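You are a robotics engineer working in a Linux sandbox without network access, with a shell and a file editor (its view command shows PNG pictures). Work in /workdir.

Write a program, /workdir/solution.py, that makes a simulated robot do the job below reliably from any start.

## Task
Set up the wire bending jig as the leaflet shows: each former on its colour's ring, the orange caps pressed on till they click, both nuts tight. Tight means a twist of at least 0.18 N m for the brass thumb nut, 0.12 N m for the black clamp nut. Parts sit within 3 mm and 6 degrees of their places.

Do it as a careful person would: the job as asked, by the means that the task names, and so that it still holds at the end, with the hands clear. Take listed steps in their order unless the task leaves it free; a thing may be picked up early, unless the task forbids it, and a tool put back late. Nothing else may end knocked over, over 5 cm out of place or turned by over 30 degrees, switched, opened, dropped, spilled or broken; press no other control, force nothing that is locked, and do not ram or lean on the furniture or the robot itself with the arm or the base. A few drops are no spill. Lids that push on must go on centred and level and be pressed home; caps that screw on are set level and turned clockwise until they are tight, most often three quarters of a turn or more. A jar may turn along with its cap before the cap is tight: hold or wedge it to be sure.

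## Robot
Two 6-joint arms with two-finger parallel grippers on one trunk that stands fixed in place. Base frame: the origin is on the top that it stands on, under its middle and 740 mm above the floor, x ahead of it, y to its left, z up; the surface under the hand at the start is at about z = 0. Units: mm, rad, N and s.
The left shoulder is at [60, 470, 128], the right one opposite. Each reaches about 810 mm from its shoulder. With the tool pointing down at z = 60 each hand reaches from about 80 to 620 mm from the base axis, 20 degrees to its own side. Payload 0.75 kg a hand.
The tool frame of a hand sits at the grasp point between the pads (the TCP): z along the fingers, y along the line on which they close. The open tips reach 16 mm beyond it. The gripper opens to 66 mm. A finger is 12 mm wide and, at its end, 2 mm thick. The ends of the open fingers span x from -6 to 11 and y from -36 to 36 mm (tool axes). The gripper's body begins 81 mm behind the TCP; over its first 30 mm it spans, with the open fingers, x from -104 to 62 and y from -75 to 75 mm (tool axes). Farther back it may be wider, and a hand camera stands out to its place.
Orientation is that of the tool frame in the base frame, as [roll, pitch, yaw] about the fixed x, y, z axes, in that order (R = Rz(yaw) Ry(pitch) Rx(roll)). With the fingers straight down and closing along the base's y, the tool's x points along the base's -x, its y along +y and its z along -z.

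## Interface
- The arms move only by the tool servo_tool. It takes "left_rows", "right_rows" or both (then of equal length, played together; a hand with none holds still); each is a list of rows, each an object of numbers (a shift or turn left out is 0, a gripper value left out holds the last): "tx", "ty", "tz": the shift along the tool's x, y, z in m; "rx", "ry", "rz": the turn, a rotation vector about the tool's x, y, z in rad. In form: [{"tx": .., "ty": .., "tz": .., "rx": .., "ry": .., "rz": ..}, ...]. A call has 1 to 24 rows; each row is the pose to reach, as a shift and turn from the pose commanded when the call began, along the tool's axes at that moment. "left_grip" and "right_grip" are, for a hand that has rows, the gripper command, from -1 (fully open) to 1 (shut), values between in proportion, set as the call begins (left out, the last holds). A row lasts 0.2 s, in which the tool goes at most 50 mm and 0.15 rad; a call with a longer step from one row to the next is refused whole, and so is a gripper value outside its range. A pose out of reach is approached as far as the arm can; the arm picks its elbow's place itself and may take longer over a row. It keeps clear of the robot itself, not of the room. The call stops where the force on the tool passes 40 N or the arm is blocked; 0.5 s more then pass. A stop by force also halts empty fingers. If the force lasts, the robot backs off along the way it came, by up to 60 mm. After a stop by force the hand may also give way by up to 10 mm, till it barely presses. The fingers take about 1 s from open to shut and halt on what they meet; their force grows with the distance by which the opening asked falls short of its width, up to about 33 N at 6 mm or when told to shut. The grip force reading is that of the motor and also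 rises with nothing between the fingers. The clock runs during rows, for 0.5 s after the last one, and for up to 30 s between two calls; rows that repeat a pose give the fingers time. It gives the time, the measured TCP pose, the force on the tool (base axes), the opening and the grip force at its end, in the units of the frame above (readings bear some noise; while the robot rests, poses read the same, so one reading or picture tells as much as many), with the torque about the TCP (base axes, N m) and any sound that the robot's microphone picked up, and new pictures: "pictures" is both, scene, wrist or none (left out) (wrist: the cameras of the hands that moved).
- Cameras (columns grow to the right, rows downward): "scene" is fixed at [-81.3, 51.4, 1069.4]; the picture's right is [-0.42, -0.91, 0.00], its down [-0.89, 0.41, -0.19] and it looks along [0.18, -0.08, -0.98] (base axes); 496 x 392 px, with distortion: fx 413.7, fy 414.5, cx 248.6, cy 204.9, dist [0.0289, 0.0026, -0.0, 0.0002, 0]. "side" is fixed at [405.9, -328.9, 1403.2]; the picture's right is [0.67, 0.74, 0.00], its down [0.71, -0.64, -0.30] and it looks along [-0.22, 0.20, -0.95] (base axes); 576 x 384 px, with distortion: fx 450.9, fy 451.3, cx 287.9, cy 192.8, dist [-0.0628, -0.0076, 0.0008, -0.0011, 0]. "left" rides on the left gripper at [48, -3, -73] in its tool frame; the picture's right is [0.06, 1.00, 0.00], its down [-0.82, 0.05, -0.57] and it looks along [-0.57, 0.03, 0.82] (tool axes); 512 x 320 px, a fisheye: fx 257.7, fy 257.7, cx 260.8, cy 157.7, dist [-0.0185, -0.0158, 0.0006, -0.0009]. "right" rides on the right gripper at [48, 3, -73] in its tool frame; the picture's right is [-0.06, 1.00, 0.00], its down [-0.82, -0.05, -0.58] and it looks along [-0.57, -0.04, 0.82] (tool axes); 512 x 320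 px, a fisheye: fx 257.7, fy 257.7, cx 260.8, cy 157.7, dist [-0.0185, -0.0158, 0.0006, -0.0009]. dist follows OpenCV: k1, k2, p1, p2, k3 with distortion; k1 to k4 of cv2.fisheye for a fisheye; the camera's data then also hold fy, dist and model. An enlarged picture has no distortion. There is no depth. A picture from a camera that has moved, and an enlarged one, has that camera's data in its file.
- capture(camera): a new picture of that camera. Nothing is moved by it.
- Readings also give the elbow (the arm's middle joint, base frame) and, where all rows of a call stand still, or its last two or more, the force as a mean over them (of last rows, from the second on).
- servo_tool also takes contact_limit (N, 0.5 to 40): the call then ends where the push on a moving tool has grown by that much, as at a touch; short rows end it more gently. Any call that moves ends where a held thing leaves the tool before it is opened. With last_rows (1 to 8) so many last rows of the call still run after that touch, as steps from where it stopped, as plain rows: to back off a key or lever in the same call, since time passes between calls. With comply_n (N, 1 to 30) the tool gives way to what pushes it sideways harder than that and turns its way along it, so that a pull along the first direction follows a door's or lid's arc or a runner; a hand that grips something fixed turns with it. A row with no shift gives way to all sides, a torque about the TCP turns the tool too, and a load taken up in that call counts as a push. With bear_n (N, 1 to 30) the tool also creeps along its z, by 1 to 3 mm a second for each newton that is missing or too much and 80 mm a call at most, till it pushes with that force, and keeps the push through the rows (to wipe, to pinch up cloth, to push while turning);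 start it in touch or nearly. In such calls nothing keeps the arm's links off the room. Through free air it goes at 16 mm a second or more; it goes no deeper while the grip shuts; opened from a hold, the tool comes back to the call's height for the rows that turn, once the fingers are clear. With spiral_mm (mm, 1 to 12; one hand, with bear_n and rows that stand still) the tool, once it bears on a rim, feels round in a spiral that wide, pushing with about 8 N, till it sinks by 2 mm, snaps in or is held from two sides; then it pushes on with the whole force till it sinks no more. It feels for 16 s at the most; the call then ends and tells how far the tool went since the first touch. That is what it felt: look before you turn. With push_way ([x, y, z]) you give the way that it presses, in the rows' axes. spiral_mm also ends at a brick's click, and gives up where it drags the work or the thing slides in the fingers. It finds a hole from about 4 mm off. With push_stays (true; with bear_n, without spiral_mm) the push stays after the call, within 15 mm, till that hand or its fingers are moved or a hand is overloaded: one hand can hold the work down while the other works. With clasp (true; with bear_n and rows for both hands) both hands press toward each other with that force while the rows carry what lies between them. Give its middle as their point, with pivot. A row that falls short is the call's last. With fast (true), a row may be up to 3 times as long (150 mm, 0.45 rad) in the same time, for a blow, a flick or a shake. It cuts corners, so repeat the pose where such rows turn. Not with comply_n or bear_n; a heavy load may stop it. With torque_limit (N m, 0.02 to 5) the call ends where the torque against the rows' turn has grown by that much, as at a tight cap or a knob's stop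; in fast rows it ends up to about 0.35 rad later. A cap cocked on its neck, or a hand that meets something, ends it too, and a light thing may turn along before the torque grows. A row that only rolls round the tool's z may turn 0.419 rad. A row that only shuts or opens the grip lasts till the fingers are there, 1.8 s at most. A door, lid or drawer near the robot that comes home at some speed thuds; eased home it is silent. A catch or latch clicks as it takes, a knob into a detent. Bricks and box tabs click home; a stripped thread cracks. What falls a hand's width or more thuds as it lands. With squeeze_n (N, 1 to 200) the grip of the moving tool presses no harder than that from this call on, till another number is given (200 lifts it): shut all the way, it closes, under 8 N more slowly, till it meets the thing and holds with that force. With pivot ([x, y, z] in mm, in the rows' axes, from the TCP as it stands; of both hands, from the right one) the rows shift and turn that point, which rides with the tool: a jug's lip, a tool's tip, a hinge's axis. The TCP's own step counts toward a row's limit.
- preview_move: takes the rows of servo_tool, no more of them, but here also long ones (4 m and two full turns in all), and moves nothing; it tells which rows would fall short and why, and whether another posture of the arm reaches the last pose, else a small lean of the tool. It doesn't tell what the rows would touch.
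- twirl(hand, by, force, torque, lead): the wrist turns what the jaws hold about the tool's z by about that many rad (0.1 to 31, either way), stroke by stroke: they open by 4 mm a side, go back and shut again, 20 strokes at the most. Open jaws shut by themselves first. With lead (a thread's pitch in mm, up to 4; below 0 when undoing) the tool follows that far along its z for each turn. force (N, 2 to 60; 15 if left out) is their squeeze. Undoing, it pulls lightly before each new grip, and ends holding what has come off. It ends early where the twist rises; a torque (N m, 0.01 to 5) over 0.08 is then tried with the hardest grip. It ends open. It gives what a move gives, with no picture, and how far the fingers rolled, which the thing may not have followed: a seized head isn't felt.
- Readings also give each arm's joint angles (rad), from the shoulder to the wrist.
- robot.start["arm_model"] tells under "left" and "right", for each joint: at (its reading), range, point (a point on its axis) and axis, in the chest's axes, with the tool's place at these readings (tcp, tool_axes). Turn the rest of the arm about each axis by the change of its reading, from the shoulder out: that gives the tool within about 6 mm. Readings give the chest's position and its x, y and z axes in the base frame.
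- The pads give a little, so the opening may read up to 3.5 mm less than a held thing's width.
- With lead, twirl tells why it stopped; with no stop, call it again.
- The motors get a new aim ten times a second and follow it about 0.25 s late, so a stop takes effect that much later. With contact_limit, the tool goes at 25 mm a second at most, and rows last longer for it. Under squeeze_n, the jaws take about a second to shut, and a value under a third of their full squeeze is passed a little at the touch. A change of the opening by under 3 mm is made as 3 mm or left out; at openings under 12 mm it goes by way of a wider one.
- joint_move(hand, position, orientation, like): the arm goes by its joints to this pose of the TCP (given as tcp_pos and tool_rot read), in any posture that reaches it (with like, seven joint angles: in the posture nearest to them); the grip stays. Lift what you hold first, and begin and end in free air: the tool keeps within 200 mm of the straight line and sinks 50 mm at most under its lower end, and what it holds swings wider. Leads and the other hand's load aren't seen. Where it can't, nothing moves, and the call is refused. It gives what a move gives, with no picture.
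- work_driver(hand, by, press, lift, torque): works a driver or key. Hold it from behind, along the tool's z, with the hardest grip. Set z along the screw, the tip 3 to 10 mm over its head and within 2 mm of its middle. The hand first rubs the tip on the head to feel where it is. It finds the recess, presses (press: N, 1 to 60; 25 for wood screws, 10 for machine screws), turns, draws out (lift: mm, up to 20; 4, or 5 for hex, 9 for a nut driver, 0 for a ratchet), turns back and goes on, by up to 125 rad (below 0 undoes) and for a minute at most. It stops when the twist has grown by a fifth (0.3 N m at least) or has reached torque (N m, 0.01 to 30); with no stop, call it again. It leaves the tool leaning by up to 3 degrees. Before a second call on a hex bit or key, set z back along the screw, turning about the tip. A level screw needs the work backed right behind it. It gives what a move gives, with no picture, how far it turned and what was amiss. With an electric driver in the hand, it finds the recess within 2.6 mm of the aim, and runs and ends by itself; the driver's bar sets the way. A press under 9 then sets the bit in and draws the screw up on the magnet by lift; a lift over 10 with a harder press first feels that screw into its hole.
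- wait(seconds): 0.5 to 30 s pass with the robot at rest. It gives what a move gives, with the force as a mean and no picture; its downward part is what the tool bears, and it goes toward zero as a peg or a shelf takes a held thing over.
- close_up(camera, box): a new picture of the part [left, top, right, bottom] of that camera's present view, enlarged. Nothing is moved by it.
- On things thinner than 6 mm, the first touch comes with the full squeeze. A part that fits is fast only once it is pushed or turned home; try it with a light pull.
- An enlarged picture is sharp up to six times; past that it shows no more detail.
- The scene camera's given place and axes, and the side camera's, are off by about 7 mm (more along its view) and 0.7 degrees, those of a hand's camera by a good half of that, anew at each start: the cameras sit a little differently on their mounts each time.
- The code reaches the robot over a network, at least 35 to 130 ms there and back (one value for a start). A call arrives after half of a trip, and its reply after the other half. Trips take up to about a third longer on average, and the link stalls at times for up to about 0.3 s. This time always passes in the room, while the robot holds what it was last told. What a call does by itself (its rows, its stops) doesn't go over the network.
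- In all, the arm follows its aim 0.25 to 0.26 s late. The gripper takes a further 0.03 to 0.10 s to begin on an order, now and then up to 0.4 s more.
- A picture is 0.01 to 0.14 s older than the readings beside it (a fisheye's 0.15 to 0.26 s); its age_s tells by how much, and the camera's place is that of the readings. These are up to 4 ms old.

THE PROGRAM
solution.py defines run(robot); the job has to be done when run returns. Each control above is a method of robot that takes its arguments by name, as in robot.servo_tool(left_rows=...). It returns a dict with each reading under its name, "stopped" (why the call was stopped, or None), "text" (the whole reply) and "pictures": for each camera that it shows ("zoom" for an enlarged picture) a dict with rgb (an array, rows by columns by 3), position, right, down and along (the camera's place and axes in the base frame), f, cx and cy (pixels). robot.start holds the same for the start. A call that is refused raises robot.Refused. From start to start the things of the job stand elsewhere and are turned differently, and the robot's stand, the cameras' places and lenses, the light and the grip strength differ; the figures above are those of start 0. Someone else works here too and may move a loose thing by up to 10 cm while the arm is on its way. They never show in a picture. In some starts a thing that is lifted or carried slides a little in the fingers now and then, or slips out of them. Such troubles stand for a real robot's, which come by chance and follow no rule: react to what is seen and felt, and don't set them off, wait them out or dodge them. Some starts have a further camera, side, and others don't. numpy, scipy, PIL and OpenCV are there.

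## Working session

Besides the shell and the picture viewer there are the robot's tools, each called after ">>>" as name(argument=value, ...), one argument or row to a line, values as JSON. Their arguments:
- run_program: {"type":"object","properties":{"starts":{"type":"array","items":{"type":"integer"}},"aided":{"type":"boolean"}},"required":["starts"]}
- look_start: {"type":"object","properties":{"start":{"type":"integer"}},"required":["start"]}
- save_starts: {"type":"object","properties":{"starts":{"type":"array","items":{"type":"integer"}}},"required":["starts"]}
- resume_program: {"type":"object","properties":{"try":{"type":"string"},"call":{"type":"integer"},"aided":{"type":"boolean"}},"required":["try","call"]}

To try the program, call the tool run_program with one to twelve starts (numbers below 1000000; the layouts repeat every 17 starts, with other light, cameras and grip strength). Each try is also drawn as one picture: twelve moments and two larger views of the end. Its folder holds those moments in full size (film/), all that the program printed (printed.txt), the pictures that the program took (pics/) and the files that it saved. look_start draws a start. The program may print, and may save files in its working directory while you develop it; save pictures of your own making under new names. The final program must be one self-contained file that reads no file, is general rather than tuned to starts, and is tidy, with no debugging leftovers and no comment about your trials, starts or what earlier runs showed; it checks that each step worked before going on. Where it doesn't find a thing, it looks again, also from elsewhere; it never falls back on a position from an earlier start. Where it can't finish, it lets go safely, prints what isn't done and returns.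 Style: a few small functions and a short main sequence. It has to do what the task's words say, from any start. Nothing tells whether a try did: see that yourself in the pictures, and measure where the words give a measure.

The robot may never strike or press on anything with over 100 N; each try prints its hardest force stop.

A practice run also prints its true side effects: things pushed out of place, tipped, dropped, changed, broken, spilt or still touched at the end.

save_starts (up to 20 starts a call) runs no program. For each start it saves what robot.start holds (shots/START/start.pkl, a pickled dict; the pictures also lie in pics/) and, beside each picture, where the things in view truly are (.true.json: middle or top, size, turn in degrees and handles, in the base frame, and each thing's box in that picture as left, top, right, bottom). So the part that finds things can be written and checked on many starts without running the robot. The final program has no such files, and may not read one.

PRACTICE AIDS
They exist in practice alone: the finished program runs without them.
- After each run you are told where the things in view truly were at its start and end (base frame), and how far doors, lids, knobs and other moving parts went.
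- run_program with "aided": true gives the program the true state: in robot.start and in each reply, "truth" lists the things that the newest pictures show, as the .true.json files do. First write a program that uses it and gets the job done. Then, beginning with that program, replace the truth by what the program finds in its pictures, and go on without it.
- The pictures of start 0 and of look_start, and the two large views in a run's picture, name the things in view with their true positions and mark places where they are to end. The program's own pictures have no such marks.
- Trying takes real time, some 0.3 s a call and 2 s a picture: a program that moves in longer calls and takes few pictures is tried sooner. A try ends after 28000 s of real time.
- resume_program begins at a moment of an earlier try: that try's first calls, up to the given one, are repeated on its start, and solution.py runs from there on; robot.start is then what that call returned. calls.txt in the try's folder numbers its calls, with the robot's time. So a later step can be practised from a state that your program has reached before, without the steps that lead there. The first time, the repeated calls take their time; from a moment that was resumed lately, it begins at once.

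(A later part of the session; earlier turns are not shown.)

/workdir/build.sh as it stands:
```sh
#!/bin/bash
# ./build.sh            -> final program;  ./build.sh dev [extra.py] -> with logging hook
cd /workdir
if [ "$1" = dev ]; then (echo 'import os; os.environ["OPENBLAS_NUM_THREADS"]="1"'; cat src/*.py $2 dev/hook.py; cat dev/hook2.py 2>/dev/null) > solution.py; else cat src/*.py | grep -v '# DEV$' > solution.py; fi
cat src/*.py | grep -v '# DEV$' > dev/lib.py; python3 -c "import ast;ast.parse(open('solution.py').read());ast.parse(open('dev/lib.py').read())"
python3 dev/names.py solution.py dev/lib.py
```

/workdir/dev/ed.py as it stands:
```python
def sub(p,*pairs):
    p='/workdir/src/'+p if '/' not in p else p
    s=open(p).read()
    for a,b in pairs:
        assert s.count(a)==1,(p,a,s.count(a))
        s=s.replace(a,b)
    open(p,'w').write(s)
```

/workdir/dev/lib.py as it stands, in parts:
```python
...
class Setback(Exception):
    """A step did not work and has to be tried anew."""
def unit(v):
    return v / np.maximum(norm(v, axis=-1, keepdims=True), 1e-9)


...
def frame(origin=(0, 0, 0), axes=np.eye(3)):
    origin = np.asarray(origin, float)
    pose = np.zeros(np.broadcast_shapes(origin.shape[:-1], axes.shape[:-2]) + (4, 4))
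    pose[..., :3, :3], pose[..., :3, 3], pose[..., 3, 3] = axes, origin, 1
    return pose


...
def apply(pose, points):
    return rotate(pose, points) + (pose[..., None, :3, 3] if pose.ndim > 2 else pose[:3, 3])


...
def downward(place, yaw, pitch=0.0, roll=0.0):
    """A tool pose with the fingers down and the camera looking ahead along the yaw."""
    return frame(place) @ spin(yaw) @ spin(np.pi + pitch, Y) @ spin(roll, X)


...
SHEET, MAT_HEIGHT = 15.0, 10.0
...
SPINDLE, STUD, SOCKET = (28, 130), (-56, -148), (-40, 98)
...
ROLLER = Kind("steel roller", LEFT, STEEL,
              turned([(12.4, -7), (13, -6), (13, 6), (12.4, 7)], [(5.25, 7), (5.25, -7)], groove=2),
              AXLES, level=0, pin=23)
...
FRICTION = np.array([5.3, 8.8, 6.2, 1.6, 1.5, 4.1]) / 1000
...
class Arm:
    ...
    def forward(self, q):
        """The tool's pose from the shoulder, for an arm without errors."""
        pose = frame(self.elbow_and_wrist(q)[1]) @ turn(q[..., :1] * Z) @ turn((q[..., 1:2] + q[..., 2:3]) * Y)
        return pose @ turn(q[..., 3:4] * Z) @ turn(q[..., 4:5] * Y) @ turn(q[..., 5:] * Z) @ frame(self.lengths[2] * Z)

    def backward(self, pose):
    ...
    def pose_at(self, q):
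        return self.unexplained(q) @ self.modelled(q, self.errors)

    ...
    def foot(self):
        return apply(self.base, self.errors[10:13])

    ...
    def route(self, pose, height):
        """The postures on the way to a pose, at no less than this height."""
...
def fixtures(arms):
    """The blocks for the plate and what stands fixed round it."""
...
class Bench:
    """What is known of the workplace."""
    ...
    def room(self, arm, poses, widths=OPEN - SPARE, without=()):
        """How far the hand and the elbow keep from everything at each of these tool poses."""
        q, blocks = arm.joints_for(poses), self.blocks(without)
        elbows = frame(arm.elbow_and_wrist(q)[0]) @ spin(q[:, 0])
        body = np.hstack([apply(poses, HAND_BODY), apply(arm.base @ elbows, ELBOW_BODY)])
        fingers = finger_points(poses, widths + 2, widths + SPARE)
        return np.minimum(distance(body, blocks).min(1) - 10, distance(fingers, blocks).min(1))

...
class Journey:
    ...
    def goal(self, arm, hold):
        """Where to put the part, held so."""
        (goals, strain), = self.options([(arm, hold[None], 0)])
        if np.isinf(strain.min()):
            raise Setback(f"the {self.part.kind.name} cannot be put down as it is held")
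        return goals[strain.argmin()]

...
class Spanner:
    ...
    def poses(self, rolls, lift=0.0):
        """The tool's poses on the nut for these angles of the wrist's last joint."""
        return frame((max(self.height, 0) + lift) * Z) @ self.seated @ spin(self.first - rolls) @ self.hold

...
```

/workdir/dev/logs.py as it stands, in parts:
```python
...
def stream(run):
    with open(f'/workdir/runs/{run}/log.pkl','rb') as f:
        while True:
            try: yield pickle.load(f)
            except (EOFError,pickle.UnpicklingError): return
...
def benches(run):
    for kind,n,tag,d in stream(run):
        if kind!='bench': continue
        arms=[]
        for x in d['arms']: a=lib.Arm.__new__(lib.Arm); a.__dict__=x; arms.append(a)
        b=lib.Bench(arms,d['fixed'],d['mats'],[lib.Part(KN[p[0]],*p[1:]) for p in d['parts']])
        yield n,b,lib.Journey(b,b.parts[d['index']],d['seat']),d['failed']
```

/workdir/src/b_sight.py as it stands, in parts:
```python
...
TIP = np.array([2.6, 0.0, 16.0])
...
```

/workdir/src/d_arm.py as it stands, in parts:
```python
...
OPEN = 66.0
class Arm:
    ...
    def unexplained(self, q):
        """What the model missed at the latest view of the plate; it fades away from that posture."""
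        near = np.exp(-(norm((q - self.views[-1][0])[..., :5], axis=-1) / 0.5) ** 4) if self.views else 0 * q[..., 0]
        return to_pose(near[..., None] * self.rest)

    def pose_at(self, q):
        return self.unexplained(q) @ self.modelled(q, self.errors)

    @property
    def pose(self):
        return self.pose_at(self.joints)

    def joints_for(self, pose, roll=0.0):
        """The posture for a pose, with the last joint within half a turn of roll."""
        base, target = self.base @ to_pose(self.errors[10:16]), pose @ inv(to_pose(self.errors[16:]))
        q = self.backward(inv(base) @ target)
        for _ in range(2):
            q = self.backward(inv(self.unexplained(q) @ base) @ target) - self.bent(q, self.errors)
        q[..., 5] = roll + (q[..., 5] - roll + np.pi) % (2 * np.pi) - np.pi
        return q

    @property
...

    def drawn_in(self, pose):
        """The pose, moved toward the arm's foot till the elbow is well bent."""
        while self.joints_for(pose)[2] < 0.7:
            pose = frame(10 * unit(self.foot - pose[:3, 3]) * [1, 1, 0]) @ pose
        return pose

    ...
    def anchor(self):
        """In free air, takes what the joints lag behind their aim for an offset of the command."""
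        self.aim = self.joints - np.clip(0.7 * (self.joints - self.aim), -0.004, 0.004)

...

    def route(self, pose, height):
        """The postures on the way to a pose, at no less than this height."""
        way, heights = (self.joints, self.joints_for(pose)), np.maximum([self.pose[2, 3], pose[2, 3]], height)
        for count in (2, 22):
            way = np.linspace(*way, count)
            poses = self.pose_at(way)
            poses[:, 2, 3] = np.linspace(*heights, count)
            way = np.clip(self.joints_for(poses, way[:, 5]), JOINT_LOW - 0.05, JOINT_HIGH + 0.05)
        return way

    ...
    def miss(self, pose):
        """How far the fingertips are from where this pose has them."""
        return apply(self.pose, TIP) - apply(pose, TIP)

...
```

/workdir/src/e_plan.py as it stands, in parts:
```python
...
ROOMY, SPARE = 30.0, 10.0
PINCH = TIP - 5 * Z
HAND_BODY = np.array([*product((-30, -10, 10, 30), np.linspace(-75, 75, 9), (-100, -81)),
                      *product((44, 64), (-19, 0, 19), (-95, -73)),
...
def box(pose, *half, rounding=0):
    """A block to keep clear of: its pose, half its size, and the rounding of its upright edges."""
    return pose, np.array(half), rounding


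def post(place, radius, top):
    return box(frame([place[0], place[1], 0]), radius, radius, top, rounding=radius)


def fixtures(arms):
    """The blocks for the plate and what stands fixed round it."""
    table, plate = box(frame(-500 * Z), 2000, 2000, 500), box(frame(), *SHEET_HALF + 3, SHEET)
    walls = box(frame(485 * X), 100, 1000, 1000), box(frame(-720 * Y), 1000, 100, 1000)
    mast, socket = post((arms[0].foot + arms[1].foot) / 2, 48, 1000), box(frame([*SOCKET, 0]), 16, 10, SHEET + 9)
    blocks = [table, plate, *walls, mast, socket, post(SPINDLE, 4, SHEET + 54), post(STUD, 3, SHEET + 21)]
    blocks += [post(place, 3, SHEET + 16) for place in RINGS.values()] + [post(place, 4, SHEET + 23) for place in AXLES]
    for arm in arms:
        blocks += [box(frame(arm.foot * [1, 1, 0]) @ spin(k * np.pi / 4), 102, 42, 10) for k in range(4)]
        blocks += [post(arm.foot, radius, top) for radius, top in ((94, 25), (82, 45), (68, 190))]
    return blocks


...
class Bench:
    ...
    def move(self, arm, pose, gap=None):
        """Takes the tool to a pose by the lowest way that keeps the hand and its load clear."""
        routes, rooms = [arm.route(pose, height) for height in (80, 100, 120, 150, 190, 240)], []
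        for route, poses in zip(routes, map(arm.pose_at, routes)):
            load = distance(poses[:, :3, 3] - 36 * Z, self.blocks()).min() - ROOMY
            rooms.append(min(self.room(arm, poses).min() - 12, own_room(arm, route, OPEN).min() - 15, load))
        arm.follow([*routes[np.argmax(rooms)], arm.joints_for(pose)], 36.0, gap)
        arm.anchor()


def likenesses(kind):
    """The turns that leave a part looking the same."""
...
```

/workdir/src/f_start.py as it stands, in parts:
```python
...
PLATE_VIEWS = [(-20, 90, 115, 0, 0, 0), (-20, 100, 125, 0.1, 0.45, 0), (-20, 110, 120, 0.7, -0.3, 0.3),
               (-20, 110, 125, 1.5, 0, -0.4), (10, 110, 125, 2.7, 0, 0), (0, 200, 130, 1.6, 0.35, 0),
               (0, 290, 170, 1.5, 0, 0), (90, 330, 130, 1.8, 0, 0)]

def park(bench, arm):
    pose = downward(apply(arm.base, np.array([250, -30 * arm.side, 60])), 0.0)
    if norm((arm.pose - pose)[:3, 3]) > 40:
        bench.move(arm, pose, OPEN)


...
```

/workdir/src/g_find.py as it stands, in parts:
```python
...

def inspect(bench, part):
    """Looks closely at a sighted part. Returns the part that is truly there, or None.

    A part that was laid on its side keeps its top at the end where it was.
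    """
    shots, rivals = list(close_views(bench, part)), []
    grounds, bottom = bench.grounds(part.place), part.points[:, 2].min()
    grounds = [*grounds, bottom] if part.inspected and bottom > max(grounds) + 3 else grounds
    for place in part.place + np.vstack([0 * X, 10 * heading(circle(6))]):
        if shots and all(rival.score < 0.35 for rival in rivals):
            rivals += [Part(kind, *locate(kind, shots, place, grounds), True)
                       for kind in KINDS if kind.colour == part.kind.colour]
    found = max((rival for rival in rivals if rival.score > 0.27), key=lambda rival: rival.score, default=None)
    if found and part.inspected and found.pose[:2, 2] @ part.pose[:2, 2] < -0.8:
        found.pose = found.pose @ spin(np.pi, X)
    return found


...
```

```bash
cd /workdir/dev && cat > t10.py <<'E'
import os,glob; os.environ['OPENBLAS_NUM_THREADS']='1'
from logs import *; from lib import *; import lib
np.set_printoptions(precision=2,suppress=True,linewidth=200)
def one(run):
    b=next(benches(run))[1]; A={a.name:a for a in b.arms}; out=[]; short=[]
    sets={'mast':[b.fixed[4]],'leaf':[b.fixed[-1]],'wall':b.fixed[2:4]}
    for kind,n,tag,d in stream(run):
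        if kind=='play' and d[4]>6 and not d[7]:
            a=A[d[0]]; a.joints=d[1]; goal=a.pose_at(d[3][-1])
            if norm(d[1]-d[3][-1])<.25: continue
            short.append((norm((a.pose_at(d[5])-goal)[:3,3]).round(),n))
            R=[a.pose_at(a.route(goal,h)) for h in (80,150,240)]
            out.append((n,*[max(Bench([],s).room(a,p).min() for p in R) for s in sets.values()]))
    out=np.array(out)
    return run,len(out),[(k,int(out[out[:,i+1].argmin(),0]),int(out[:,i+1].min())) for i,k in enumerate(sets)],sorted(short)[-1][0]
if __name__=='__main__':
    from multiprocessing import Pool
    for r in Pool(2).map(one,[os.path.basename(r) for r in sorted(glob.glob('../runs/02[023]_*'))]): print(*r)
E
time python3 t10.py; cd ..; grep -c "out of reach" runs/02[023]_*/dev.txt | grep -v ":0"
```

```text
020_start34 121 [('mast', 1, 20), ('leaf', 1, 20), ('wall', 1, 20)] 7.0
020_start35 130 [('mast', 1, 20), ('leaf', 1, 20), ('wall', 1, 20)] 12.0
020_start37 132 [('mast', 1, 20), ('leaf', 1, 20), ('wall', 1, 20)] 11.0
020_start38 138 [('mast', 1, 20), ('leaf', 1, 20), ('wall', 1, 20)] 10.0
020_start39 145 [('mast', 1, 20), ('leaf', 1, 20), ('wall', 1, 20)] 7.0
020_start40 125 [('mast', 1, 20), ('leaf', 1, 20), ('wall', 1, 20)] 12.0
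020_start41 146 [('mast', 1, 20), ('leaf', 1, 20), ('wall', 1, 20)] 9.0
020_start43 139 [('mast', 1, 20), ('leaf', 1, 20), ('wall', 1, 20)] 10.0
020_start46 127 [('mast', 1, 20), ('leaf', 1, 20), ('wall', 1, 20)] 13.0
020_start47 136 [('mast', 1, 20), ('leaf', 1, 20), ('wall', 1, 20)] 10.0
020_start49 124 [('mast', 1, 20), ('leaf', 1, 20), ('wall', 1, 20)] 8.0
020_start50 144 [('mast', 1, 20), ('leaf', 293, 5), ('wall', 1, 20)] 8.0
022_start36 171 [('mast', 1, 20), ('leaf', 1, 20), ('wall', 1, 20)] 10.0
022_start42 163 [('mast', 573, 8), ('leaf', 1, 20), ('wall', 225, -35)] 12.0
022_start44 145 [('mast', 360, 14), ('leaf', 406, 11), ('wall', 1, 20)] 10.0
022_start45 217 [('mast', 485, -25), ('leaf', 1, 20), ('wall', 43, 7)] 10.0
022_start48 179 [('mast', 464, -54), ('leaf', 1, 20), ('wall', 45, -6)] 9.0
022_start51 189 [('mast', 589, 8), ('leaf', 1, 20), ('wall', 208, 19)] 6.0
022_start54 121 [('mast', 1, 20), ('leaf', 1, 20), ('wall', 186, 8)] 7.0
022_start57 168 [('mast', 228, -8), ('leaf', 1, 20), ('wall', 1, 20)] 19.0
023_start1 202 [('mast', 353, -26), ('leaf', 338, 6), ('wall', 401, -2)] 6.0
023_start10 141 [('mast', 249, -4), ('leaf', 1, 20), ('wall', 1, 20)] 25.0
023_start13 267 [('mast', 330, 9), ('leaf', 1, 20), ('wall', 525, 2)] 11.0
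023_start16 241 [('mast', 481, 8), ('leaf', 513, 10), ('wall', 546, 17)] 8.0
023_start4 214 [('mast', 396, 1), ('leaf', 1, 20), ('wall', 421, 2)] 8.0
023_start7 561 [('mast', 720, -57), ('leaf', 1079, 16), ('wall', 1154, -7)] 542.0
runs/020_start35/dev.txt:1
runs/022_start42/dev.txt:2
runs/022_start45/dev.txt:2
runs/023_start10/dev.txt:1
runs/023_start7/dev.txt:68
real	1m6.323s
user	1m59.000s
sys	0m0.976s
```

```bash
cd /workdir/dev && python3 - <<'E'
from ed import sub
sub('d_arm.py',('''    def route(self, pose, height):
        """The postures on the way to a pose, at no less than this height."""''','''    def route(self, pose, height, bow=0.0):
        """The postures on the way to a pose, at no less than this height and bowed that far toward the berth."""'''),
('''            poses = self.pose_at(way)
            poses[:, 2, 3] =''','''            poses, arch = self.pose_at(way), np.sqrt(np.sin(np.linspace(0, np.pi, count)))
            poses[:, :3, 3] += bow * arch[:, None] * unit(self.berth - poses[:, :3, 3])
            poses[:, 2, 3] ='''),
('''    def drawn_in(self, pose):''','''    @property
    def berth(self):
        """A place in free air, out of the other arm's way."""
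        return apply(self.base, np.array([250, -30 * self.side, 60]))

    def drawn_in(self, pose):'''))
sub('f_start.py',('''    pose = downward(apply(arm.base, np.array([250, -30 * arm.side, 60])), 0.0)
    if norm((arm.pose - pose)[:3, 3]) > 40:
        bench.move(arm, pose, OPEN)''','''    if norm(arm.pose[:3, 3] - arm.berth) > 40:
        bench.move(arm, downward(arm.berth, 0.0), OPEN)'''))
sub('e_plan.py',('''        routes, rooms = [arm.route(pose, height) for height in (80, 100, 120, 150, 190, 240)], []
''','''        routes, rooms = [arm.route(pose, height, bow) for height, bow in WAYS], []
'''),('''36.0, gap)
        arm.anchor()
''','''36.0, gap)
        arm.anchor()
        if norm(arm.miss(pose)) > 40:
            raise Setback(f"the {arm.name} arm did not get where it was sent")
'''),('''PINCH = TIP - 5 * Z
''','''WAYS = [(80, 0), (100, 0), (120, 0), (150, 0), (190, 0), (240, 0), (170, 80), (170, 160)]
PINCH = TIP - 5 * Z
'''),
('''    mast, socket = post((arms[0].foot + arms[1].foot) / 2, 48, 1000), box(frame([*SOCKET, 0]), 16, 10, SHEET + 9)
    blocks = [table, plate, *walls, mast, socket, post(SPINDLE, 4, SHEET + 54), post(STUD, 3, SHEET + 21)]
''','''    middle, socket = (arms[0].foot + arms[1].foot) / 2, box(frame([*SOCKET, 0]), 16, 10, SHEET + 9)
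    leaning_mast = post(middle, 48, 1000), box(frame(middle - 330 * X), 300, 150, 1000)
    blocks = [table, plate, *walls, *leaning_mast, socket, post(SPINDLE, 4, SHEET + 54), post(STUD, 3, SHEET + 21)]
'''))
sub('g_find.py',('''def inspect(bench, part):''','''def convincing(part):
    """Whether a close match is good enough. Straight edges can pass for a roller that stands aslant."""
    return part.score > (0.35 if part.kind is ROLLER and 0.2 < part.pose[2, 2] < 0.7 else 0.27)


def inspect(bench, part):'''),
("max((rival for rival in rivals if rival.score > 0.27), key","max(filter(convincing, rivals), key"))
E
cd ..; ./build.sh; cd dev; sed -i 's/a.route(goal,h)) for h in (80,150,240)/a.route(goal,*h)) for h in WAYS[::3]+WAYS[-1:]/; s/02\[023\]/02[23]/' t10.py; python3 t10.py | grep -v "'mast', 1, 20), ('leaf', 1, 20), ('wall', 1, 20"
```

```text
022_start36 171 [('mast', 1, 20), ('leaf', 776, 11), ('wall', 1, 20)] 10.0
022_start42 163 [('mast', 573, 8), ('leaf', 1, 20), ('wall', 222, 2)] 12.0
022_start44 145 [('mast', 360, 14), ('leaf', 408, 8), ('wall', 1, 20)] 10.0
022_start45 217 [('mast', 14, 5), ('leaf', 1, 20), ('wall', 43, 7)] 10.0
022_start48 179 [('mast', 464, 8), ('leaf', 1, 20), ('wall', 45, -6)] 9.0
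022_start51 189 [('mast', 589, 8), ('leaf', 1, 20), ('wall', 208, 19)] 6.0
022_start54 121 [('mast', 1, 20), ('leaf', 1, 20), ('wall', 186, 12)] 7.0
022_start57 168 [('mast', 217, 4), ('leaf', 1, 20), ('wall', 1, 20)] 19.0
023_start1 202 [('mast', 16, -17), ('leaf', 340, 10), ('wall', 401, 0)] 6.0
023_start10 141 [('mast', 373, 12), ('leaf', 95, 7), ('wall', 1, 20)] 25.0
023_start13 267 [('mast', 245, 15), ('leaf', 1, 20), ('wall', 521, -1)] 11.0
023_start16 241 [('mast', 479, 12), ('leaf', 515, 13), ('wall', 546, 17)] 8.0
023_start4 214 [('mast', 343, 13), ('leaf', 1, 20), ('wall', 421, 2)] 8.0
023_start7 561 [('mast', 748, -56), ('leaf', 1081, 17), ('wall', 314, 0)] 542.0
```

```bash
cd /workdir/dev && cat > t11.py <<'E'
from logs import *; from lib import *
np.set_printoptions(precision=2,suppress=True,linewidth=200)
for run in ('023_start1','020_start35','022_start48'):
    b=next(benches(run))[1]; A={a.name:a for a in b.arms}; print(run,b.fixed[4][0][:3,3],[a.foot.round() for a in b.arms])
    for kind,n,tag,d in stream(run):
        if n>52: break
        if kind=='play' and d[4]>6 and not d[7]:
            a=A[d[0]]; a.joints=d[1]; goal=a.pose_at(d[3][-1]); R=a.pose_at(a.route(goal,80))
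            r=[Bench([],s).room(a,R).min() for s in ([b.fixed[4]],b.fixed[2:4])]
            if min(r)<20 or n==16: print(n,d[0],a.pose[:3,3].round(),goal[:3,3].round(),d[1],d[3][-1],np.round(r))
E
python3 t11.py
```

```text
023_start1 [-172.22   56.48    0.  ] [array([-173.,  525.,  127.]), array([-172., -412.,  126.])]
4 left [ 59.  83. 197.] [-38.  54. 113.] [-1.01  1.03  0.2  -0.23  2.14 -0.82] [-1.28  0.68  1.07 -0.04  1.38 -1.21] [14. 20.]
14 left [-21. 111. 120.] [-19. 110. 125.] [-1.14  0.29  1.68 -0.24  0.8  -0.19] [-1.39  0.48  1.4   0.41  1.25  0.06] [-17.  20.]
16 left [-19. 112. 125.] [ 10. 110. 125.] [-1.39  0.48  1.4   0.42  1.25  0.05] [-1.16  0.55  1.23  0.    1.37  1.62] [-17.  20.]
18 left [ 10. 111. 126.] [ -0. 200. 130.] [-1.16  0.55  1.23 -0.    1.38  1.62] [-1.16  0.48  1.37  0.14  1.63  0.5 ] [19. 20.]
020_start35 [ -56. -148.    0.] [array([-172.,  526.,  126.]), array([-172., -412.,  126.])]
16 left [-19. 111. 125.] [ 10. 110. 125.] [-1.4   0.48  1.4   0.42  1.26  0.03] [-1.16  0.54  1.24 -0.01  1.36  1.61] [20. 20.]
022_start48 [-167.6     5.95    0.  ] [array([-173.,  477.,  127.]), array([-162., -465.,  128.])]
4 left [ 57.  32. 198.] [-41.  53. 115.] [-1.02  1.02  0.21 -0.22  2.14 -0.82] [-1.28  0.54  1.3   0.03  1.34 -1.29] [10. 20.]
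14 left [-20. 111. 121.] [-19. 110. 125.] [-1.09  0.17  1.84 -0.23  0.79 -0.2 ] [-1.38  0.34  1.59  0.46  1.21 -0.05] [ 9. 20.]
16 left [-20. 112. 125.] [ 10. 109. 125.] [-1.38  0.34  1.6   0.45  1.21 -0.05] [-1.12  0.42  1.43  0.03  1.32  1.57] [ 7. 20.]
37 right [ -19. -110.  121.] [ -20. -110.  125.] [1.12 0.12 1.89 0.2  0.71 0.28] [ 1.4   0.3   1.65 -0.46  1.15  0.12] [19. 20.]
39 right [ -19. -112.  125.] [  10. -110.  125.] [ 1.4   0.3   1.66 -0.46  1.15  0.12] [ 1.13  0.36  1.51 -0.03  1.23 -1.51] [11. 20.]
43 right [  -0. -200.  130.] [  -0. -290.  169.] [ 1.14  0.29  1.62 -0.19  1.49 -0.38] [ 0.84 -0.18  1.95 -0.03  1.33 -0.6 ] [20. -6.]
45 right [  -1. -290.  170.] [  90. -330.  130.] [ 0.84 -0.18  1.95 -0.02  1.33 -0.61] [ 0.51  0.01  1.91 -0.03  1.18 -1.24] [20. -7.]
```

```bash
cd /workdir/dev && grep -h "out of reach" ../runs/020_start35/dev.txt ../runs/022_start4[25]/dev.txt ../runs/023_start10/dev.txt | cut -c1-210; python3 - <<'E'
from ed import sub
sub('f_start.py',("(-20, 110, 125, 1.5, 0, -0.4)","(15, 110, 125, 1.5, 0, -0.4)"),("(0, 290, 170, 1.5, 0, 0)","(20, 275, 165, 1.5, 0, 0)"))
E
cd ..; ./build.sh; cd dev; cat > t11.py <<'E'
from logs import *; from lib import *
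for run in ('023_start1','023_start7','022_start48','023_start16'):
    b=next(benches(run))[1]; F=fixtures(b.arms)
    for a in b.arms:
        P=np.array([a.drawn_in(downward([x, a.side * y, z], -a.side * yaw, pitch, a.side * roll)) for x, y, z, yaw, pitch, roll in PLATE_VIEWS])
        print(run,a.name,Bench([],F+b.fixed[-1:]).room(a,P).round())
E
python3 t11.py
```

```text
[67 104s #32]   >> servo_tool None ["right hand out of reach, approached as far as the arm can: row 20 (row 20: the arm would meet the robot's body; short by 7.0 mm and 0.0 rad)"]
[191 468s #41]   >> servo_tool None ["right hand out of reach, approached as far as the arm can: row 11 (row 11: the arm would meet the robot's body; short by 11.0 mm and 0.0 rad)"]
[225 559s #50]   >> servo_tool None ["right hand out of reach, approached as far as the arm can: row 11 (row 11: the arm would meet the robot's body; short by 13.0 mm and 0.0 rad)"]
[378 790s #87]   >> servo_tool None ["left hand out of reach, approached as far as the arm can: row 13 (row 13: the arm would meet the robot's body; short by 9.0 mm and 0.0 rad)"]
[382 798s #89]   >> servo_tool None ["left hand out of reach, approached as far as the arm can: row 12 (row 12: the arm would meet the robot's body; short by 9.0 mm and 0.0 rad)"]
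[93 154s #38]   >> servo_tool None ['left hand out of reach, approached as far as the arm can: row 10 (row 10: joint 5 at its end (1 is at the shoulder); short by 9.0 mm and 0.035 rad)']
023_start1 left [20. 20. 20. 18. 18. 20. 20. 20.]
023_start1 right [20. 20. 20. 20. 20. 20. 20. 20.]
023_start7 left [20. 20. 12. 14. 10. 20. 20. 20.]
023_start7 right [20. 20. 20. 20. 20. 20. 20. 20.]
022_start48 left [20. 20. 20. 20. 20. 20. 20. 20.]
022_start48 right [20. 20. 20. 20. 20. 20. 15. 20.]
023_start16 left [20. 20. 20. 20. 20. 20. 20. 20.]
023_start16 right [20. 20. 20. 20. 20. 20. 20. 20.]
```

```bash
cd /workdir && grep -B7 "did not get round" runs/022_start48/dev.txt runs/022_start36/dev.txt -h | grep -v -E "survey|preview" | cut -c1-170; grep -B24 "would not go down" runs/022_start57/dev.txt -h | grep -v -E "survey|preview" | cut -c1-200
```

```text
[208 490s #41] DROP slotted wire [ 20. -35.  98.]
[210 493s #41] SETBACK dropped on purpose
[214 500s #43] part slotted wire guide [ 21.47 -39.49  31.09] 0 0.53 TRUE [ 22. -39.  32.] 0
[218 511s #43] grasp left strain 0.49 lean 0.0 slant 0.0 own 380.86
[219 511s #44] resight 0.42 [0.88 0.49 0.22]
[221 515s #44] UNSETTLED [ 0.35  0.68 -6.29] 23.8
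[223 519s #44] SETBACK the fingers did not get round it
[228 532s #46] part slotted wire guide [ 21.65 -38.88  31.23] 0 0.59 TRUE [ 22. -39.  32.] 0
[233 548s #46] grasp left strain 0.61 lean 0.0 slant 0.0 own 345.45
[234 548s #47] resight 0.36 [-0.24 -0.09  0.22]
[236 552s #47] UNSETTLED [ 0.51  2.83 -5.65] 23.6
[238 555s #47] SETBACK the fingers did not get round it
[244 574s #49] part slotted wire guide [ 21.57 -38.79  31.29] 0 0.57 TRUE [ 22. -39.  32.] 0
[249 587s #49] grasp left strain 1.49 lean 0.0 slant 0.0 own 367.33
[250 587s #50] resight 0.46 [ 0.37 -1.07  0.11]
[252 590s #50] UNSETTLED [ 2.45  1.65 -5.73] 35.6
[254 594s #50] SETBACK the fingers did not get round it
--
[757 1428s #179] DROP gold wire sp [ 71. 184. 114.]
[759 1432s #179] SETBACK dropped on purpose
[763 1439s #181] part gold wire spool [ 89.   168.46  28.83] 29 0.35 TRUE [ 90. 167.  26.] 30
[765 1446s #181] grasp left strain 1.07 lean 29.44 slant 0.0 own 319.83
[766 1446s #182] resight 0.47 [ 1.92 -1.01 -2.63]
[767 1448s #182] UNSETTLED [ 1.07  0.16 -7.58] 65.7
[769 1451s #182] SETBACK the fingers did not get round it
[185 456s #37]   roll 0.05 -2.76 -1.44 M 0.31 23.9 [ 1.58 -0.98 -0.01]
[186 457s #37]   roll 0.05 -2.75 -1.44 M 0.33 23.9 [ 1.59 -0.99 -0.01]
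[187 458s #37]   roll 0.05 -2.74 -1.44 M 0.35 23.9 [ 1.57 -0.97 -0.  ]
[188 460s #37]   roll 0.05 -2.72 -1.45 M 0.23 23.9 [ 1.59 -0.88 -0.1 ]
[188 460s #37] stroke 0.17 -1.45 0.16
[191 463s #38] resight 0.31 [ 1.59 -1.11 -2.63]
[195 471s #40] part black clamp nut [ -54.27 -148.31   27.25] 0 0.44 TRUE
[195 471s #40] ===== slotted wire guide
[199 479s #42] part slotted wire guide [ -32.82 -267.67   25.53] 0 0.5 TRUE [ -33. -268.   26.] 0
[203 489s #42] grasp right strain 0.28 lean 10.0 slant 10.0 own 153.08
[204 489s #43] resight 0.48 [ 0.87  0.   -0.48]
[206 493s #43] gripped 24.8 25.4 [-0.28 -0.23  0.1  -0.11  0.01 -0.37]
[207 493s #44] hold 0.25 [ 0.62  0.02 -0.11]
[211 502s #45] hold 0.29 [ 0.06 -0.02  0.01]
[211 502s #45] rival 0.0
[212 502s #46] plate 0.23 [ 0.57 -1.23  0.92  0.45 -0.64  0.16]
[213 504s #46] UNSETTLED [ 2.11 10.07 -0.97] 24.8
[213 504s #46] goal [-40.   98.   31.6] [0. 0. 1.] lean 9.99 strain 1.32 miss [ 2.11 10.07 11.03] elbow 0.39
[214 506s #46]   sink [2.81 9.88 7.7 ] [5.0, 10.9, 0.4] 24.8
[215 508s #46]   sink [2.49 9.84 7.61] [-3.7, -10.9, -2.2] 24.8
[218 516s #46]   sink [-0.33 -0.82 10.39] [-0.7, -1.1, -0.8] 24.8
[219 518s #46]   sink [-0.14 -1.23  3.79] [-2.7, -5.5, -0.9] 24.8
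[220 520s #46]   sink [0.52 1.19 0.17] [0.9, 5.2, 2.2] 24.8
[222 524s #46] SETBACK it would not go down
```

```bash
cd /workdir && grep -H " goal " runs/0{19,20,22}_*/dev.txt | awk '$NF<0.6' | sed -E 's/runs.//; s/.dev.txt:[^g]*goal//; s/\[0. 0. 1.\]//' | cut -c1-150; grep -H UNSETTLED runs/0{19,20,22,23}_*/dev.txt | cut -c6-100
```

```text
019_start28 [-40.   98.   31.6]  lean 0.01 strain 0.91 miss [ 2.31 -0.68  6.2 ] elbow 0.49
020_start34 [-40.   98.   31.6]  lean 0.03 strain 0.83 miss [ 1.08 -0.83  7.07] elbow 0.5
020_start37 [24.   8.  22.6]  lean 10.02 strain 2.06 miss [ 0.01  1.07 21.1 ] elbow 0.36
020_start37 [24.  58.  22.6]  lean 0.01 strain 1.08 miss [ 3.3   2.09 21.5 ] elbow 0.45
020_start37 [24.   58.   38.03]  lean 0.01 strain 1.29 miss [ 0.36 -1.11 14.99] elbow 0.47
020_start40 [-40.   98.   31.6]  lean 10.01 strain 1.25 miss [ 0.75 -0.43  6.87] elbow 0.39
020_start41 [24.   8.  22.6]  lean 10.01 strain 0.82 miss [ 0.3   0.34 24.12] elbow 0.57
020_start41 [-16.   33.   22.6]  lean 0.01 strain 0.68 miss [ 1.68  0.11 20.56] elbow 0.59
020_start46 [-40.   98.   31.6]  lean 10.05 strain 1.39 miss [ 0.61  1.81 20.09] elbow 0.34
020_start47 [-16.   33.   22.6]  lean 0.01 strain 1.14 miss [ 0.05  0.25 25.69] elbow 0.38
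020_start47 [24.  58.  22.6]  lean 0.0 strain 0.85 miss [ 0.34  2.35 21.27] elbow 0.5
020_start47 [24.    8.   38.03]  lean 10.0 strain 2.12 miss [-0.44  0.21  2.53] elbow 0.41
020_start47 [-16.    33.    38.03]  lean 0.0 strain 1.51 miss [0.77 1.24 5.75] elbow 0.37
020_start47 [24.   58.   38.03]  lean 0.0 strain 1.23 miss [-0.42  0.38  5.29] elbow 0.49
020_start49 [-40.   98.   31.6]  lean 9.99 strain 2.89 miss [ 0.05 -2.16  6.35] elbow 0.47
022_start36 [-40.   98.   31.6]  lean 10.01 strain 1.1 miss [-0.27 -2.2   6.39] elbow 0.44
022_start42 [-40.   98.   31.6]  lean 0.03 strain 0.9 miss [ 0.37 -1.25  4.42] elbow 0.49
022_start44 [24.   8.  22.6]  lean 20.04 strain 1.06 miss [ 0.78 -0.08 23.26] elbow 0.49
022_start44 [-16.   33.   22.6]  lean 10.03 strain 0.85 miss [ 0.18 -0.27 25.12] elbow 0.56
022_start45 [-40.   98.   31.6]  lean 0.01 strain 0.96 miss [1.44 0.25 4.58] elbow 0.46
022_start57 [-40.   98.   31.6]  lean 9.99 strain 1.32 miss [ 2.11 10.07 11.03] elbow 0.39
019_start18/dev.txt:[210 474s #49] UNSETTLED [-0.59 -0.91 -5.12] 13.0
019_start18/dev.txt:[265 574s #70] UNSETTLED [ 0.62  0.88 -6.93] 24.2
019_start18/dev.txt:[375 775s #111] UNSETTLED [6.47 0.6  3.2 ] 23.8
019_start18/dev.txt:[704 1438s #256] UNSETTLED [ 1.31  0.71 -5.25] 17.0
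019_start18/dev.txt:[782 1585s #275] UNSETTLED [ 0.7   0.44 -5.08] 16.6
019_start28/dev.txt:[239 583s #64] UNSETTLED [ 2.31 -0.68 -5.8 ] 13.0
019_start28/dev.txt:[279 647s #80] UNSETTLED [ 0.98  3.17 -5.97] 24.8
020_start34/dev.txt:[175 408s #44] UNSETTLED [ 1.08 -0.83 -4.93] 12.8
020_start35/dev.txt:[89 144s #36] UNSETTLED [ 0.52 -0.9  -3.01] 23.1
020_start35/dev.txt:[251 542s #65] UNSETTLED [ 1.37  0.24 -5.37] 24.5
020_start35/dev.txt:[307 645s #79] UNSETTLED [-0.45  0.88 -4.93] 24.5
020_start35/dev.txt:[331 690s #86] UNSETTLED [ 1.2   0.47 -5.61] 16.7
020_start37/dev.txt:[221 471s #60] UNSETTLED [ 0.01  1.07 -4.9 ] 24.8
020_start37/dev.txt:[306 623s #87] UNSETTLED [ 3.3   2.09 -4.5 ] 24.8
020_start37/dev.txt:[402 782s #108] UNSETTLED [ 0.36 -1.11  3.99] 16.8
020_start40/dev.txt:[186 423s #44] UNSETTLED [ 0.75 -0.43 -5.13] 24.8
020_start40/dev.txt:[230 496s #60] UNSETTLED [ 0.64  1.6  -8.11] 24.0
020_start40/dev.txt:[315 646s #81] UNSETTLED [ 1.15  0.29 -5.32] 17.0
020_start41/dev.txt:[324 716s #88] UNSETTLED [ 1.68  0.11 -5.44] 23.9
020_start41/dev.txt:[357 790s #95] UNSETTLED [ 0.86 -1.01  2.99] 24.4
020_start43/dev.txt:[178 422s #43] UNSETTLED [-1.05 -2.85 -4.04] 30.9
020_start43/dev.txt:[267 582s #70] UNSETTLED [ 1.22  0.63 -6.17] 24.1
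020_start43/dev.txt:[323 688s #84] UNSETTLED [ 0.43  2.19 -6.32] 24.1
020_start43/dev.txt:[348 730s #91] UNSETTLED [-0.31  0.01 -8.05] 16.6
020_start43/dev.txt:[425 869s #110] UNSETTLED [ 0.27  1.29 -4.93] 16.6
020_start46/dev.txt:[186 418s #44] UNSETTLED [0.61 1.81 8.09] 24.9
020_start46/dev.txt:[585 1095s #140] UNSETTLED [-0.23 -0.19 -5.09] 44.9
020_start47/dev.txt:[288 586s #74] UNSETTLED [ 0.34  2.35 -4.73] 24.1
020_start47/dev.txt:[353 710s #91] UNSETTLED [-0.44  0.21 -8.47] 17.3
020_start47/dev.txt:[377 749s #98] UNSETTLED [ 0.77  1.24 -5.25] 16.6
020_start47/dev.txt:[404 792s #105] UNSETTLED [-0.42  0.38 -5.71] 16.6
020_start49/dev.txt:[184 423s #44] UNSETTLED [ 0.05 -2.16 -5.65] 24.8
022_start36/dev.txt:[200 456s #47] UNSETTLED [-0.27 -2.2  -5.61] 24.9
022_start36/dev.txt:[260 551s #66] UNSETTLED [ 0.57  1.14 -6.87] 24.5
022_start36/dev.txt:[767 1448s #182] UNSETTLED [ 1.07  0.16 -7.58] 65.7
022_start42/dev.txt:[298 709s #75] UNSETTLED [ 0.37 -1.25 -7.58] 12.9
022_start45/dev.txt:[203 482s #43] UNSETTLED [ 0.47 -0.57 -2.92] 30.8
022_start45/dev.txt:[248 569s #54] UNSETTLED [ 1.44  0.25 -7.42] 12.8
022_start48/dev.txt:[221 515s #44] UNSETTLED [ 0.35  0.68 -6.29] 23.8
022_start48/dev.txt:[236 552s #47] UNSETTLED [ 0.51  2.83 -5.65] 23.6
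022_start48/dev.txt:[252 590s #50] UNSETTLED [ 2.45  1.65 -5.73] 35.6
022_start57/dev.txt:[213 504s #46] UNSETTLED [ 2.11 10.07 -0.97] 24.8
022_start57/dev.txt:[299 654s #68] UNSETTLED [ 0.12 -0.06 -3.17] 24.3
023_start10/dev.txt:[95 156s #39] UNSETTLED [-1.83 -0.29 -5.6 ] 35.9
023_start10/dev.txt:[106 178s #42] UNSETTLED [-1.06 -0.71 -5.57] 35.9
023_start10/dev.txt:[219 365s #85] UNSETTLED [-1.17  1.01 -4.87] 24.8
023_start10/dev.txt:[241 410s #91] UNSETTLED [ 0.84  0.91 -3.14] 24.8
023_start13/dev.txt:[307 536s #122] UNSETTLED [ 1.33  0.55 -5.27] 24.9
023_start13/dev.txt:[371 710s #138] UNSETTLED [ 0.08  0.17 -6.56] 24.1
023_start4/dev.txt:[250 423s #96] UNSETTLED [-0.44  2.12 -7.34] 24.2
023_start7/dev.txt:[542 996s #221] UNSETTLED [ 1.26 -2.16  2.89] 36.0
023_start7/dev.txt:[584 1076s #232] UNSETTLED [ 0.26  2.25 -4.74] 24.5
```

```bash
cd /workdir/dev && cat > t11.py <<'E'
from logs import *; from lib import *
np.set_printoptions(precision=1,suppress=True,linewidth=200)
for run,ns in (('020_start43',(267,348)),('020_start40',(230,)),('020_start47',(353,)),('022_start48',(221,)),('022_start57',(213,)),('023_start10',(95,))):
    print(run)
    for kind,n,tag,d in stream(run):
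        if n>max(ns): break
        if kind=='play' and any(0<=m-n<5 for m in ns):
            nm,q,a,p,L,e=d[:6]; print(n,L,'q',e[1:3].round(2).tolist(),'lag0',1e3*(q-a)[:3],'delta',1e3*(p[-1]-q)[:3],'lead',1e3*(p[-2]-p[-1])[:3],'res',1e3*(e-p[-1])[:3])
E
python3 t11.py
```

```text
020_start43
264 31 q [1.05, 0.58] lag0 [-1.2 -2.8  8.3] delta [ -663.9   757.5 -1336.5] lead [-1.1 -2.8  6.2] res [-0.6 13.4  4.2]
267 5 q [1.05, 0.6] lag0 [-0.4  4.   2.9] delta [  0.6 -11.3  15.3] lead [ 1.6 -8.8  6.2] res [ 0.2 11.6 -2.1]
344 7 q [0.61, 1.42] lag0 [ 0.1  0.2 -0.4] delta [  0.4 -46.5 -35.3] lead [ 0.4 -8.8 -6.2] res [-0.5  1.9  7.6]
345 20 q [1.04, 0.58] lag0 [-0.5  1.9  7.6] delta [-584.4  417.4 -819. ] lead [-0.6  6.9  6.2] res [ -3.8  14.7 -15.7]
348 5 q [1.04, 0.62] lag0 [-2.6  4.  -4. ] delta [  5.3 -10.5  30.8] lead [ 5.3 -8.8  6.2] res [-3.4 10.7  6.1]
020_start40
226 7 q [0.0, 2.3] lag0 [-0.3  0.3 -0.8] delta [ -0.1 -95.4 -40.4] lead [-0.1 -8.8 -6.2] res [ 0.3 -1.2  3.3]
227 24 q [0.98, 0.72] lag0 [ 0.3 -1.2  3.3] delta [-1170.8   965.6 -1581.1] lead [-0.6  8.8  6.2] res [-0.6 14.7 -0.1]
230 5 q [0.98, 0.75] lag0 [-0.4  4.  -0.1] delta [ -1.5 -12.5  19.7] lead [-3.9 -8.8  6.2] res [ 0.4  7.4 13.7]
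020_start47
350 36 q [1.17, 0.36] lag0 [ 0.5  5.3 -2.9] delta [ -383.4   753.2 -1338.3] lead [-1.4  8.8  6.2] res [ -0.3  15.2 -17.7]
353 5 q [1.16, 0.41] lag0 [-0.2  4.  -4. ] delta [ -0.6 -17.1  44.5] lead [-1.7 -8.8  6.2] res [-1.6 13.6  0.5]
022_start48
218 20 q [1.01, 0.63] lag0 [ 4.4 -0.  -1.8] delta [-1016.6  1123.9 -1207.1] lead [-0.2  8.8  6.2] res [-2.2  8.9 -6. ]
220 8 q [1.02, 0.71] lag0 [-1.5  4.  -4. ] delta [ 4.   9.  85.9] lead [2.6 8.8 6.2] res [-2.7  8.4 -6.9]
221 5 q [1.03, 0.72] lag0 [-1.9  4.  -4. ] delta [ 2.7 -8.4  6.9] lead [ 5.3 -8.8  6.2] res [-0.7 10.   2.6]
022_start57
210 26 q [1.17, 0.4] lag0 [-0.2 -1.8  7.2] delta [  535.6   893.2 -1478.9] lead [ 0.1 -8.8  6.2] res [-4.3 23.2 -2.9]
213 8 q [1.17, 0.39] lag0 [-3.  4. -2.] delta [ 6.3 -8.3 -6. ] lead [ 4.2 -8.4 -4.9] res [3.5 3.9 1.1]
023_start10
93 29 q [1.37, 0.21] lag0 [-0.1 -0.  -0.2] delta [  216.2   868.9 -1223.7] lead [-0.5  8.8 -6.2] res [ -1.2 -43.   32.2]
95 9 q [1.31, 0.47] lag0 [-0.8 -4.   4. ] delta [-21.3 -67.6 244.1] lead [-5.3 -8.8  6.2] res [-0.3  6.8 10.6]
```

```bash
cd /workdir/dev && cat > t12.py <<'E'
import glob,os
from logs import *; from lib import *
np.set_printoptions(precision=1,suppress=True,linewidth=200)
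for r in sorted(glob.glob('../runs/020_*'))[:7]:
    run=os.path.basename(r); A={a.name:a for a in next(benches(run))[1].arms}; T={k:np.eye(4) for k in A}; last={}; R={k:[] for k in A}; stopped=False
    for kind,n,tag,d in stream(run):
        if kind=='call': stopped=d[2]['stopped']
        if kind!='play': continue
        nm,q,aim,p,L,e,gap,lim=d[:8]; a=A[nm]
        if nm in last: T[nm]=T[nm]@a.forward(last[nm])@inv(a.forward(aim))
        last[nm]=p[-1]
        if stopped: T[nm]=np.eye(4); last[nm]=e; continue
        if lim or L<5 or 'nut' in tag or e[2]<.5: continue
        c=a.backward(T[nm]@a.forward(p[-2])); R[nm].append(np.r_[e,1e3*(e-c),(p[-2]-p[-1])/FRICTION,1e3*(e-q)])
    for nm in A:
        D=np.array(R[nm]); q,lag,s,mv=D[:,:6],D[:,6:12],D[:,12:18],D[:,18:]; o=[]
        fore=np.sin(q[:,1]+q[:,2]); loads={0:np.sin(q[:,1])+.55*fore,1:np.sin(q[:,1])+.55*fore,2:fore}
        for j,l in loads.items():
            m=(abs(s[:,j])>.99)&(mv[:,j]*s[:,j]>15)
            M=np.c_[np.ones(m.sum()),l[m],-s[m,j],-s[m,j]*l[m]]; x=np.linalg.lstsq(M,lag[m,j],rcond=None)[0]; o+=[x,np.std(M@x-lag[m,j]).round(1)]
        print(run[4:],nm[0],*o)
E
python3 t12.py
```

```text
start34 l [  8.6 -11.7   1.7   2.9] 3.2 [-10.2  13.6   4.2   6.6] 3.5 [-0.5  2.8  6.8 -0.2] 3.3
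start34 r [-1.9  3.6 -3.5  8.9] 4.0 [ 6.7  0.4  1.5 10.2] 5.9 [-9.5 10.1  1.9  6.8] 4.4
start35 l [ 4.  -5.5  3.4  2.2] 3.8 [-8.5 11.5  2.7  7.7] 4.8 [ 24.6 -22.9   9.1  -1.7] 5.8
start35 r [-0.2  1.4  0.6  1.4] 3.9 [ 9.4 -3.  -0.4 10.6] 6.7 [-37.   41.   16.  -10.9] 4.3
start37 l [ 13.4 -12.7   4.9  -2.3] 4.7 [-10.1  10.    2.9   9.1] 3.9 [ 17.9 -12.1   9.   -2.8] 4.9
start37 r [-2.9  6.4 -0.1  5.2] 3.5 [ 6.2  0.7  0.4 10.5] 5.7 [-16.2  19.5  19.  -13.3] 2.8
start38 l [ 11.1 -11.9   2.9   2.9] 3.5 [-7.5 11.9  3.2  7.1] 3.7 [ 1.6  1.7 13.8 -6.8] 4.5
start38 r [-18.9  21.8   3.5   2.4] 5.5 [0.8 2.9 3.1 7. ] 5.1 [ 18.9 -15.3  16.3 -10.4] 4.5
start39 l [ 4.7 -5.8  1.1  4.5] 3.7 [-5.6 10.6  3.4  6.7] 4.3 [ 15.6 -14.6  25.2 -21.2] 4.6
start39 r [-0.6  2.8 -1.4  6.4] 3.6 [7.3 3.  2.3 8.1] 7.4 [-35.   38.4   7.5  -1.3] 5.4
start40 l [1.2 0.2 4.9 0.3] 2.8 [-9.6 17.6  4.2  6.9] 2.9 [ 40.5 -44.8  18.  -11.6] 7.1
start40 r [-3.8  4.7 -4.3  7.4] 2.5 [18.4 -8.2 -1.4 12.1] 7.6 [-74.5  76.   -6.9  17.5] 6.4
start41 l [ 7.5 -8.4  3.9 -0.3] 4.6 [-14.   13.9   3.6   7.7] 4.1 [ 23.9 -19.2  14.5  -7.8] 5.3
start41 r [ 2.2 -0.3  3.7 -2.2] 3.3 [-2.1 14.9  3.   7.8] 4.7 [-21.6  23.5  11.7  -5.9] 4.3
```

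```bash
cd /workdir/dev && cat > t12.py <<'E'
import glob,os
from logs import *; from lib import *
np.set_printoptions(precision=1,suppress=True,linewidth=200)
load=lambda q:np.sin(q[...,1])+.55*np.sin(q[...,1]+q[...,2])
R={'left':[],'right':[]}
for r in sorted(glob.glob(f'../runs/{sys.argv[1]}_*')):
    run=os.path.basename(r); A={a.name:a for a in next(benches(run))[1].arms}; stopped=False; prev={}
    for kind,n,tag,d in stream(run):
        if kind=='call': stopped=d[2]['stopped']
        if kind!='play': continue
        nm,q,aim,p,L,e,gap,lim=d[:8]; a=A[nm]
        if stopped or lim or L<12 or 'nut' in tag or e[2]<.45 or q[2]<.45 or n<50: continue
        R[nm].append(np.r_[load(q),load(e),1e3*(e-p[-1])[:3],((p[-2]-p[-1]))[:3]*1e3,1e3*(q-aim)[:3],(a.forward(e)-a.forward(p[-1]))[2,3]])
for nm,D in R.items():
    D=np.array(D)
    for j in (1,2):
        M=np.c_[np.ones(len(D)),D[:,1]-D[:,0],D[:,5+j]/8.8,D[:,5+j]/8.8*D[:,1],D[:,8+j]]; x=np.linalg.lstsq(M,D[:,2+j],rcond=None)[0]
        print(nm,j,len(D),x,D[:,2+j].std().round(1),(M@x-D[:,2+j]).std().round(1))
    for lo,hi in ((-2,-.5),(-.5,-.15),(-.15,.15),(.15,.5),(.5,2)):
        m=(D[:,1]-D[:,0]>lo)&(D[:,1]-D[:,0]<hi); print('  ',lo,hi,m.sum(),np.percentile(D[m,-1],[0,5,50,95,100]))
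E
python3 t12.py 020
```

```text
left 1 399 [ 0.6 14.9  2.3 -3.7  0.6] 6.8 4.2
left 2 399 [ 2.3 -6.3  1.3 -4.4  0.3] 5.9 4.7
   -2 -0.5 46 [-4.2 -2.9 -0.7  2.1  3.7]
   -0.5 -0.15 92 [-2.9 -2.2  0.2  1.9  5.4]
   -0.15 0.15 122 [-4.5 -3.1 -0.4  1.5  3.8]
   0.15 0.5 90 [-5.9 -5.3 -1.1  0.6  2.8]
   0.5 2 49 [-9.6 -8.4 -4.6 -0.4  1.2]
right 1 286 [ 1.6 10.3  3.  -3.4  0.3] 5.7 4.8
right 2 286 [ 3.  -5.6 -0.4 -1.2  0.1] 5.2 4.8
   -2 -0.5 27 [-4.7 -4.3 -1.7  1.3  3.2]
   -0.5 -0.15 59 [-3.8 -3.2 -0.7  1.2  2.2]
   -0.15 0.15 122 [-7.4 -3.6 -1.2  1.   2.1]
   0.15 0.5 62 [-6.  -4.9 -1.6  0.6  0.9]
   0.5 2 16 [-10.9 -10.3  -4.5  -1.5   0.2]
```

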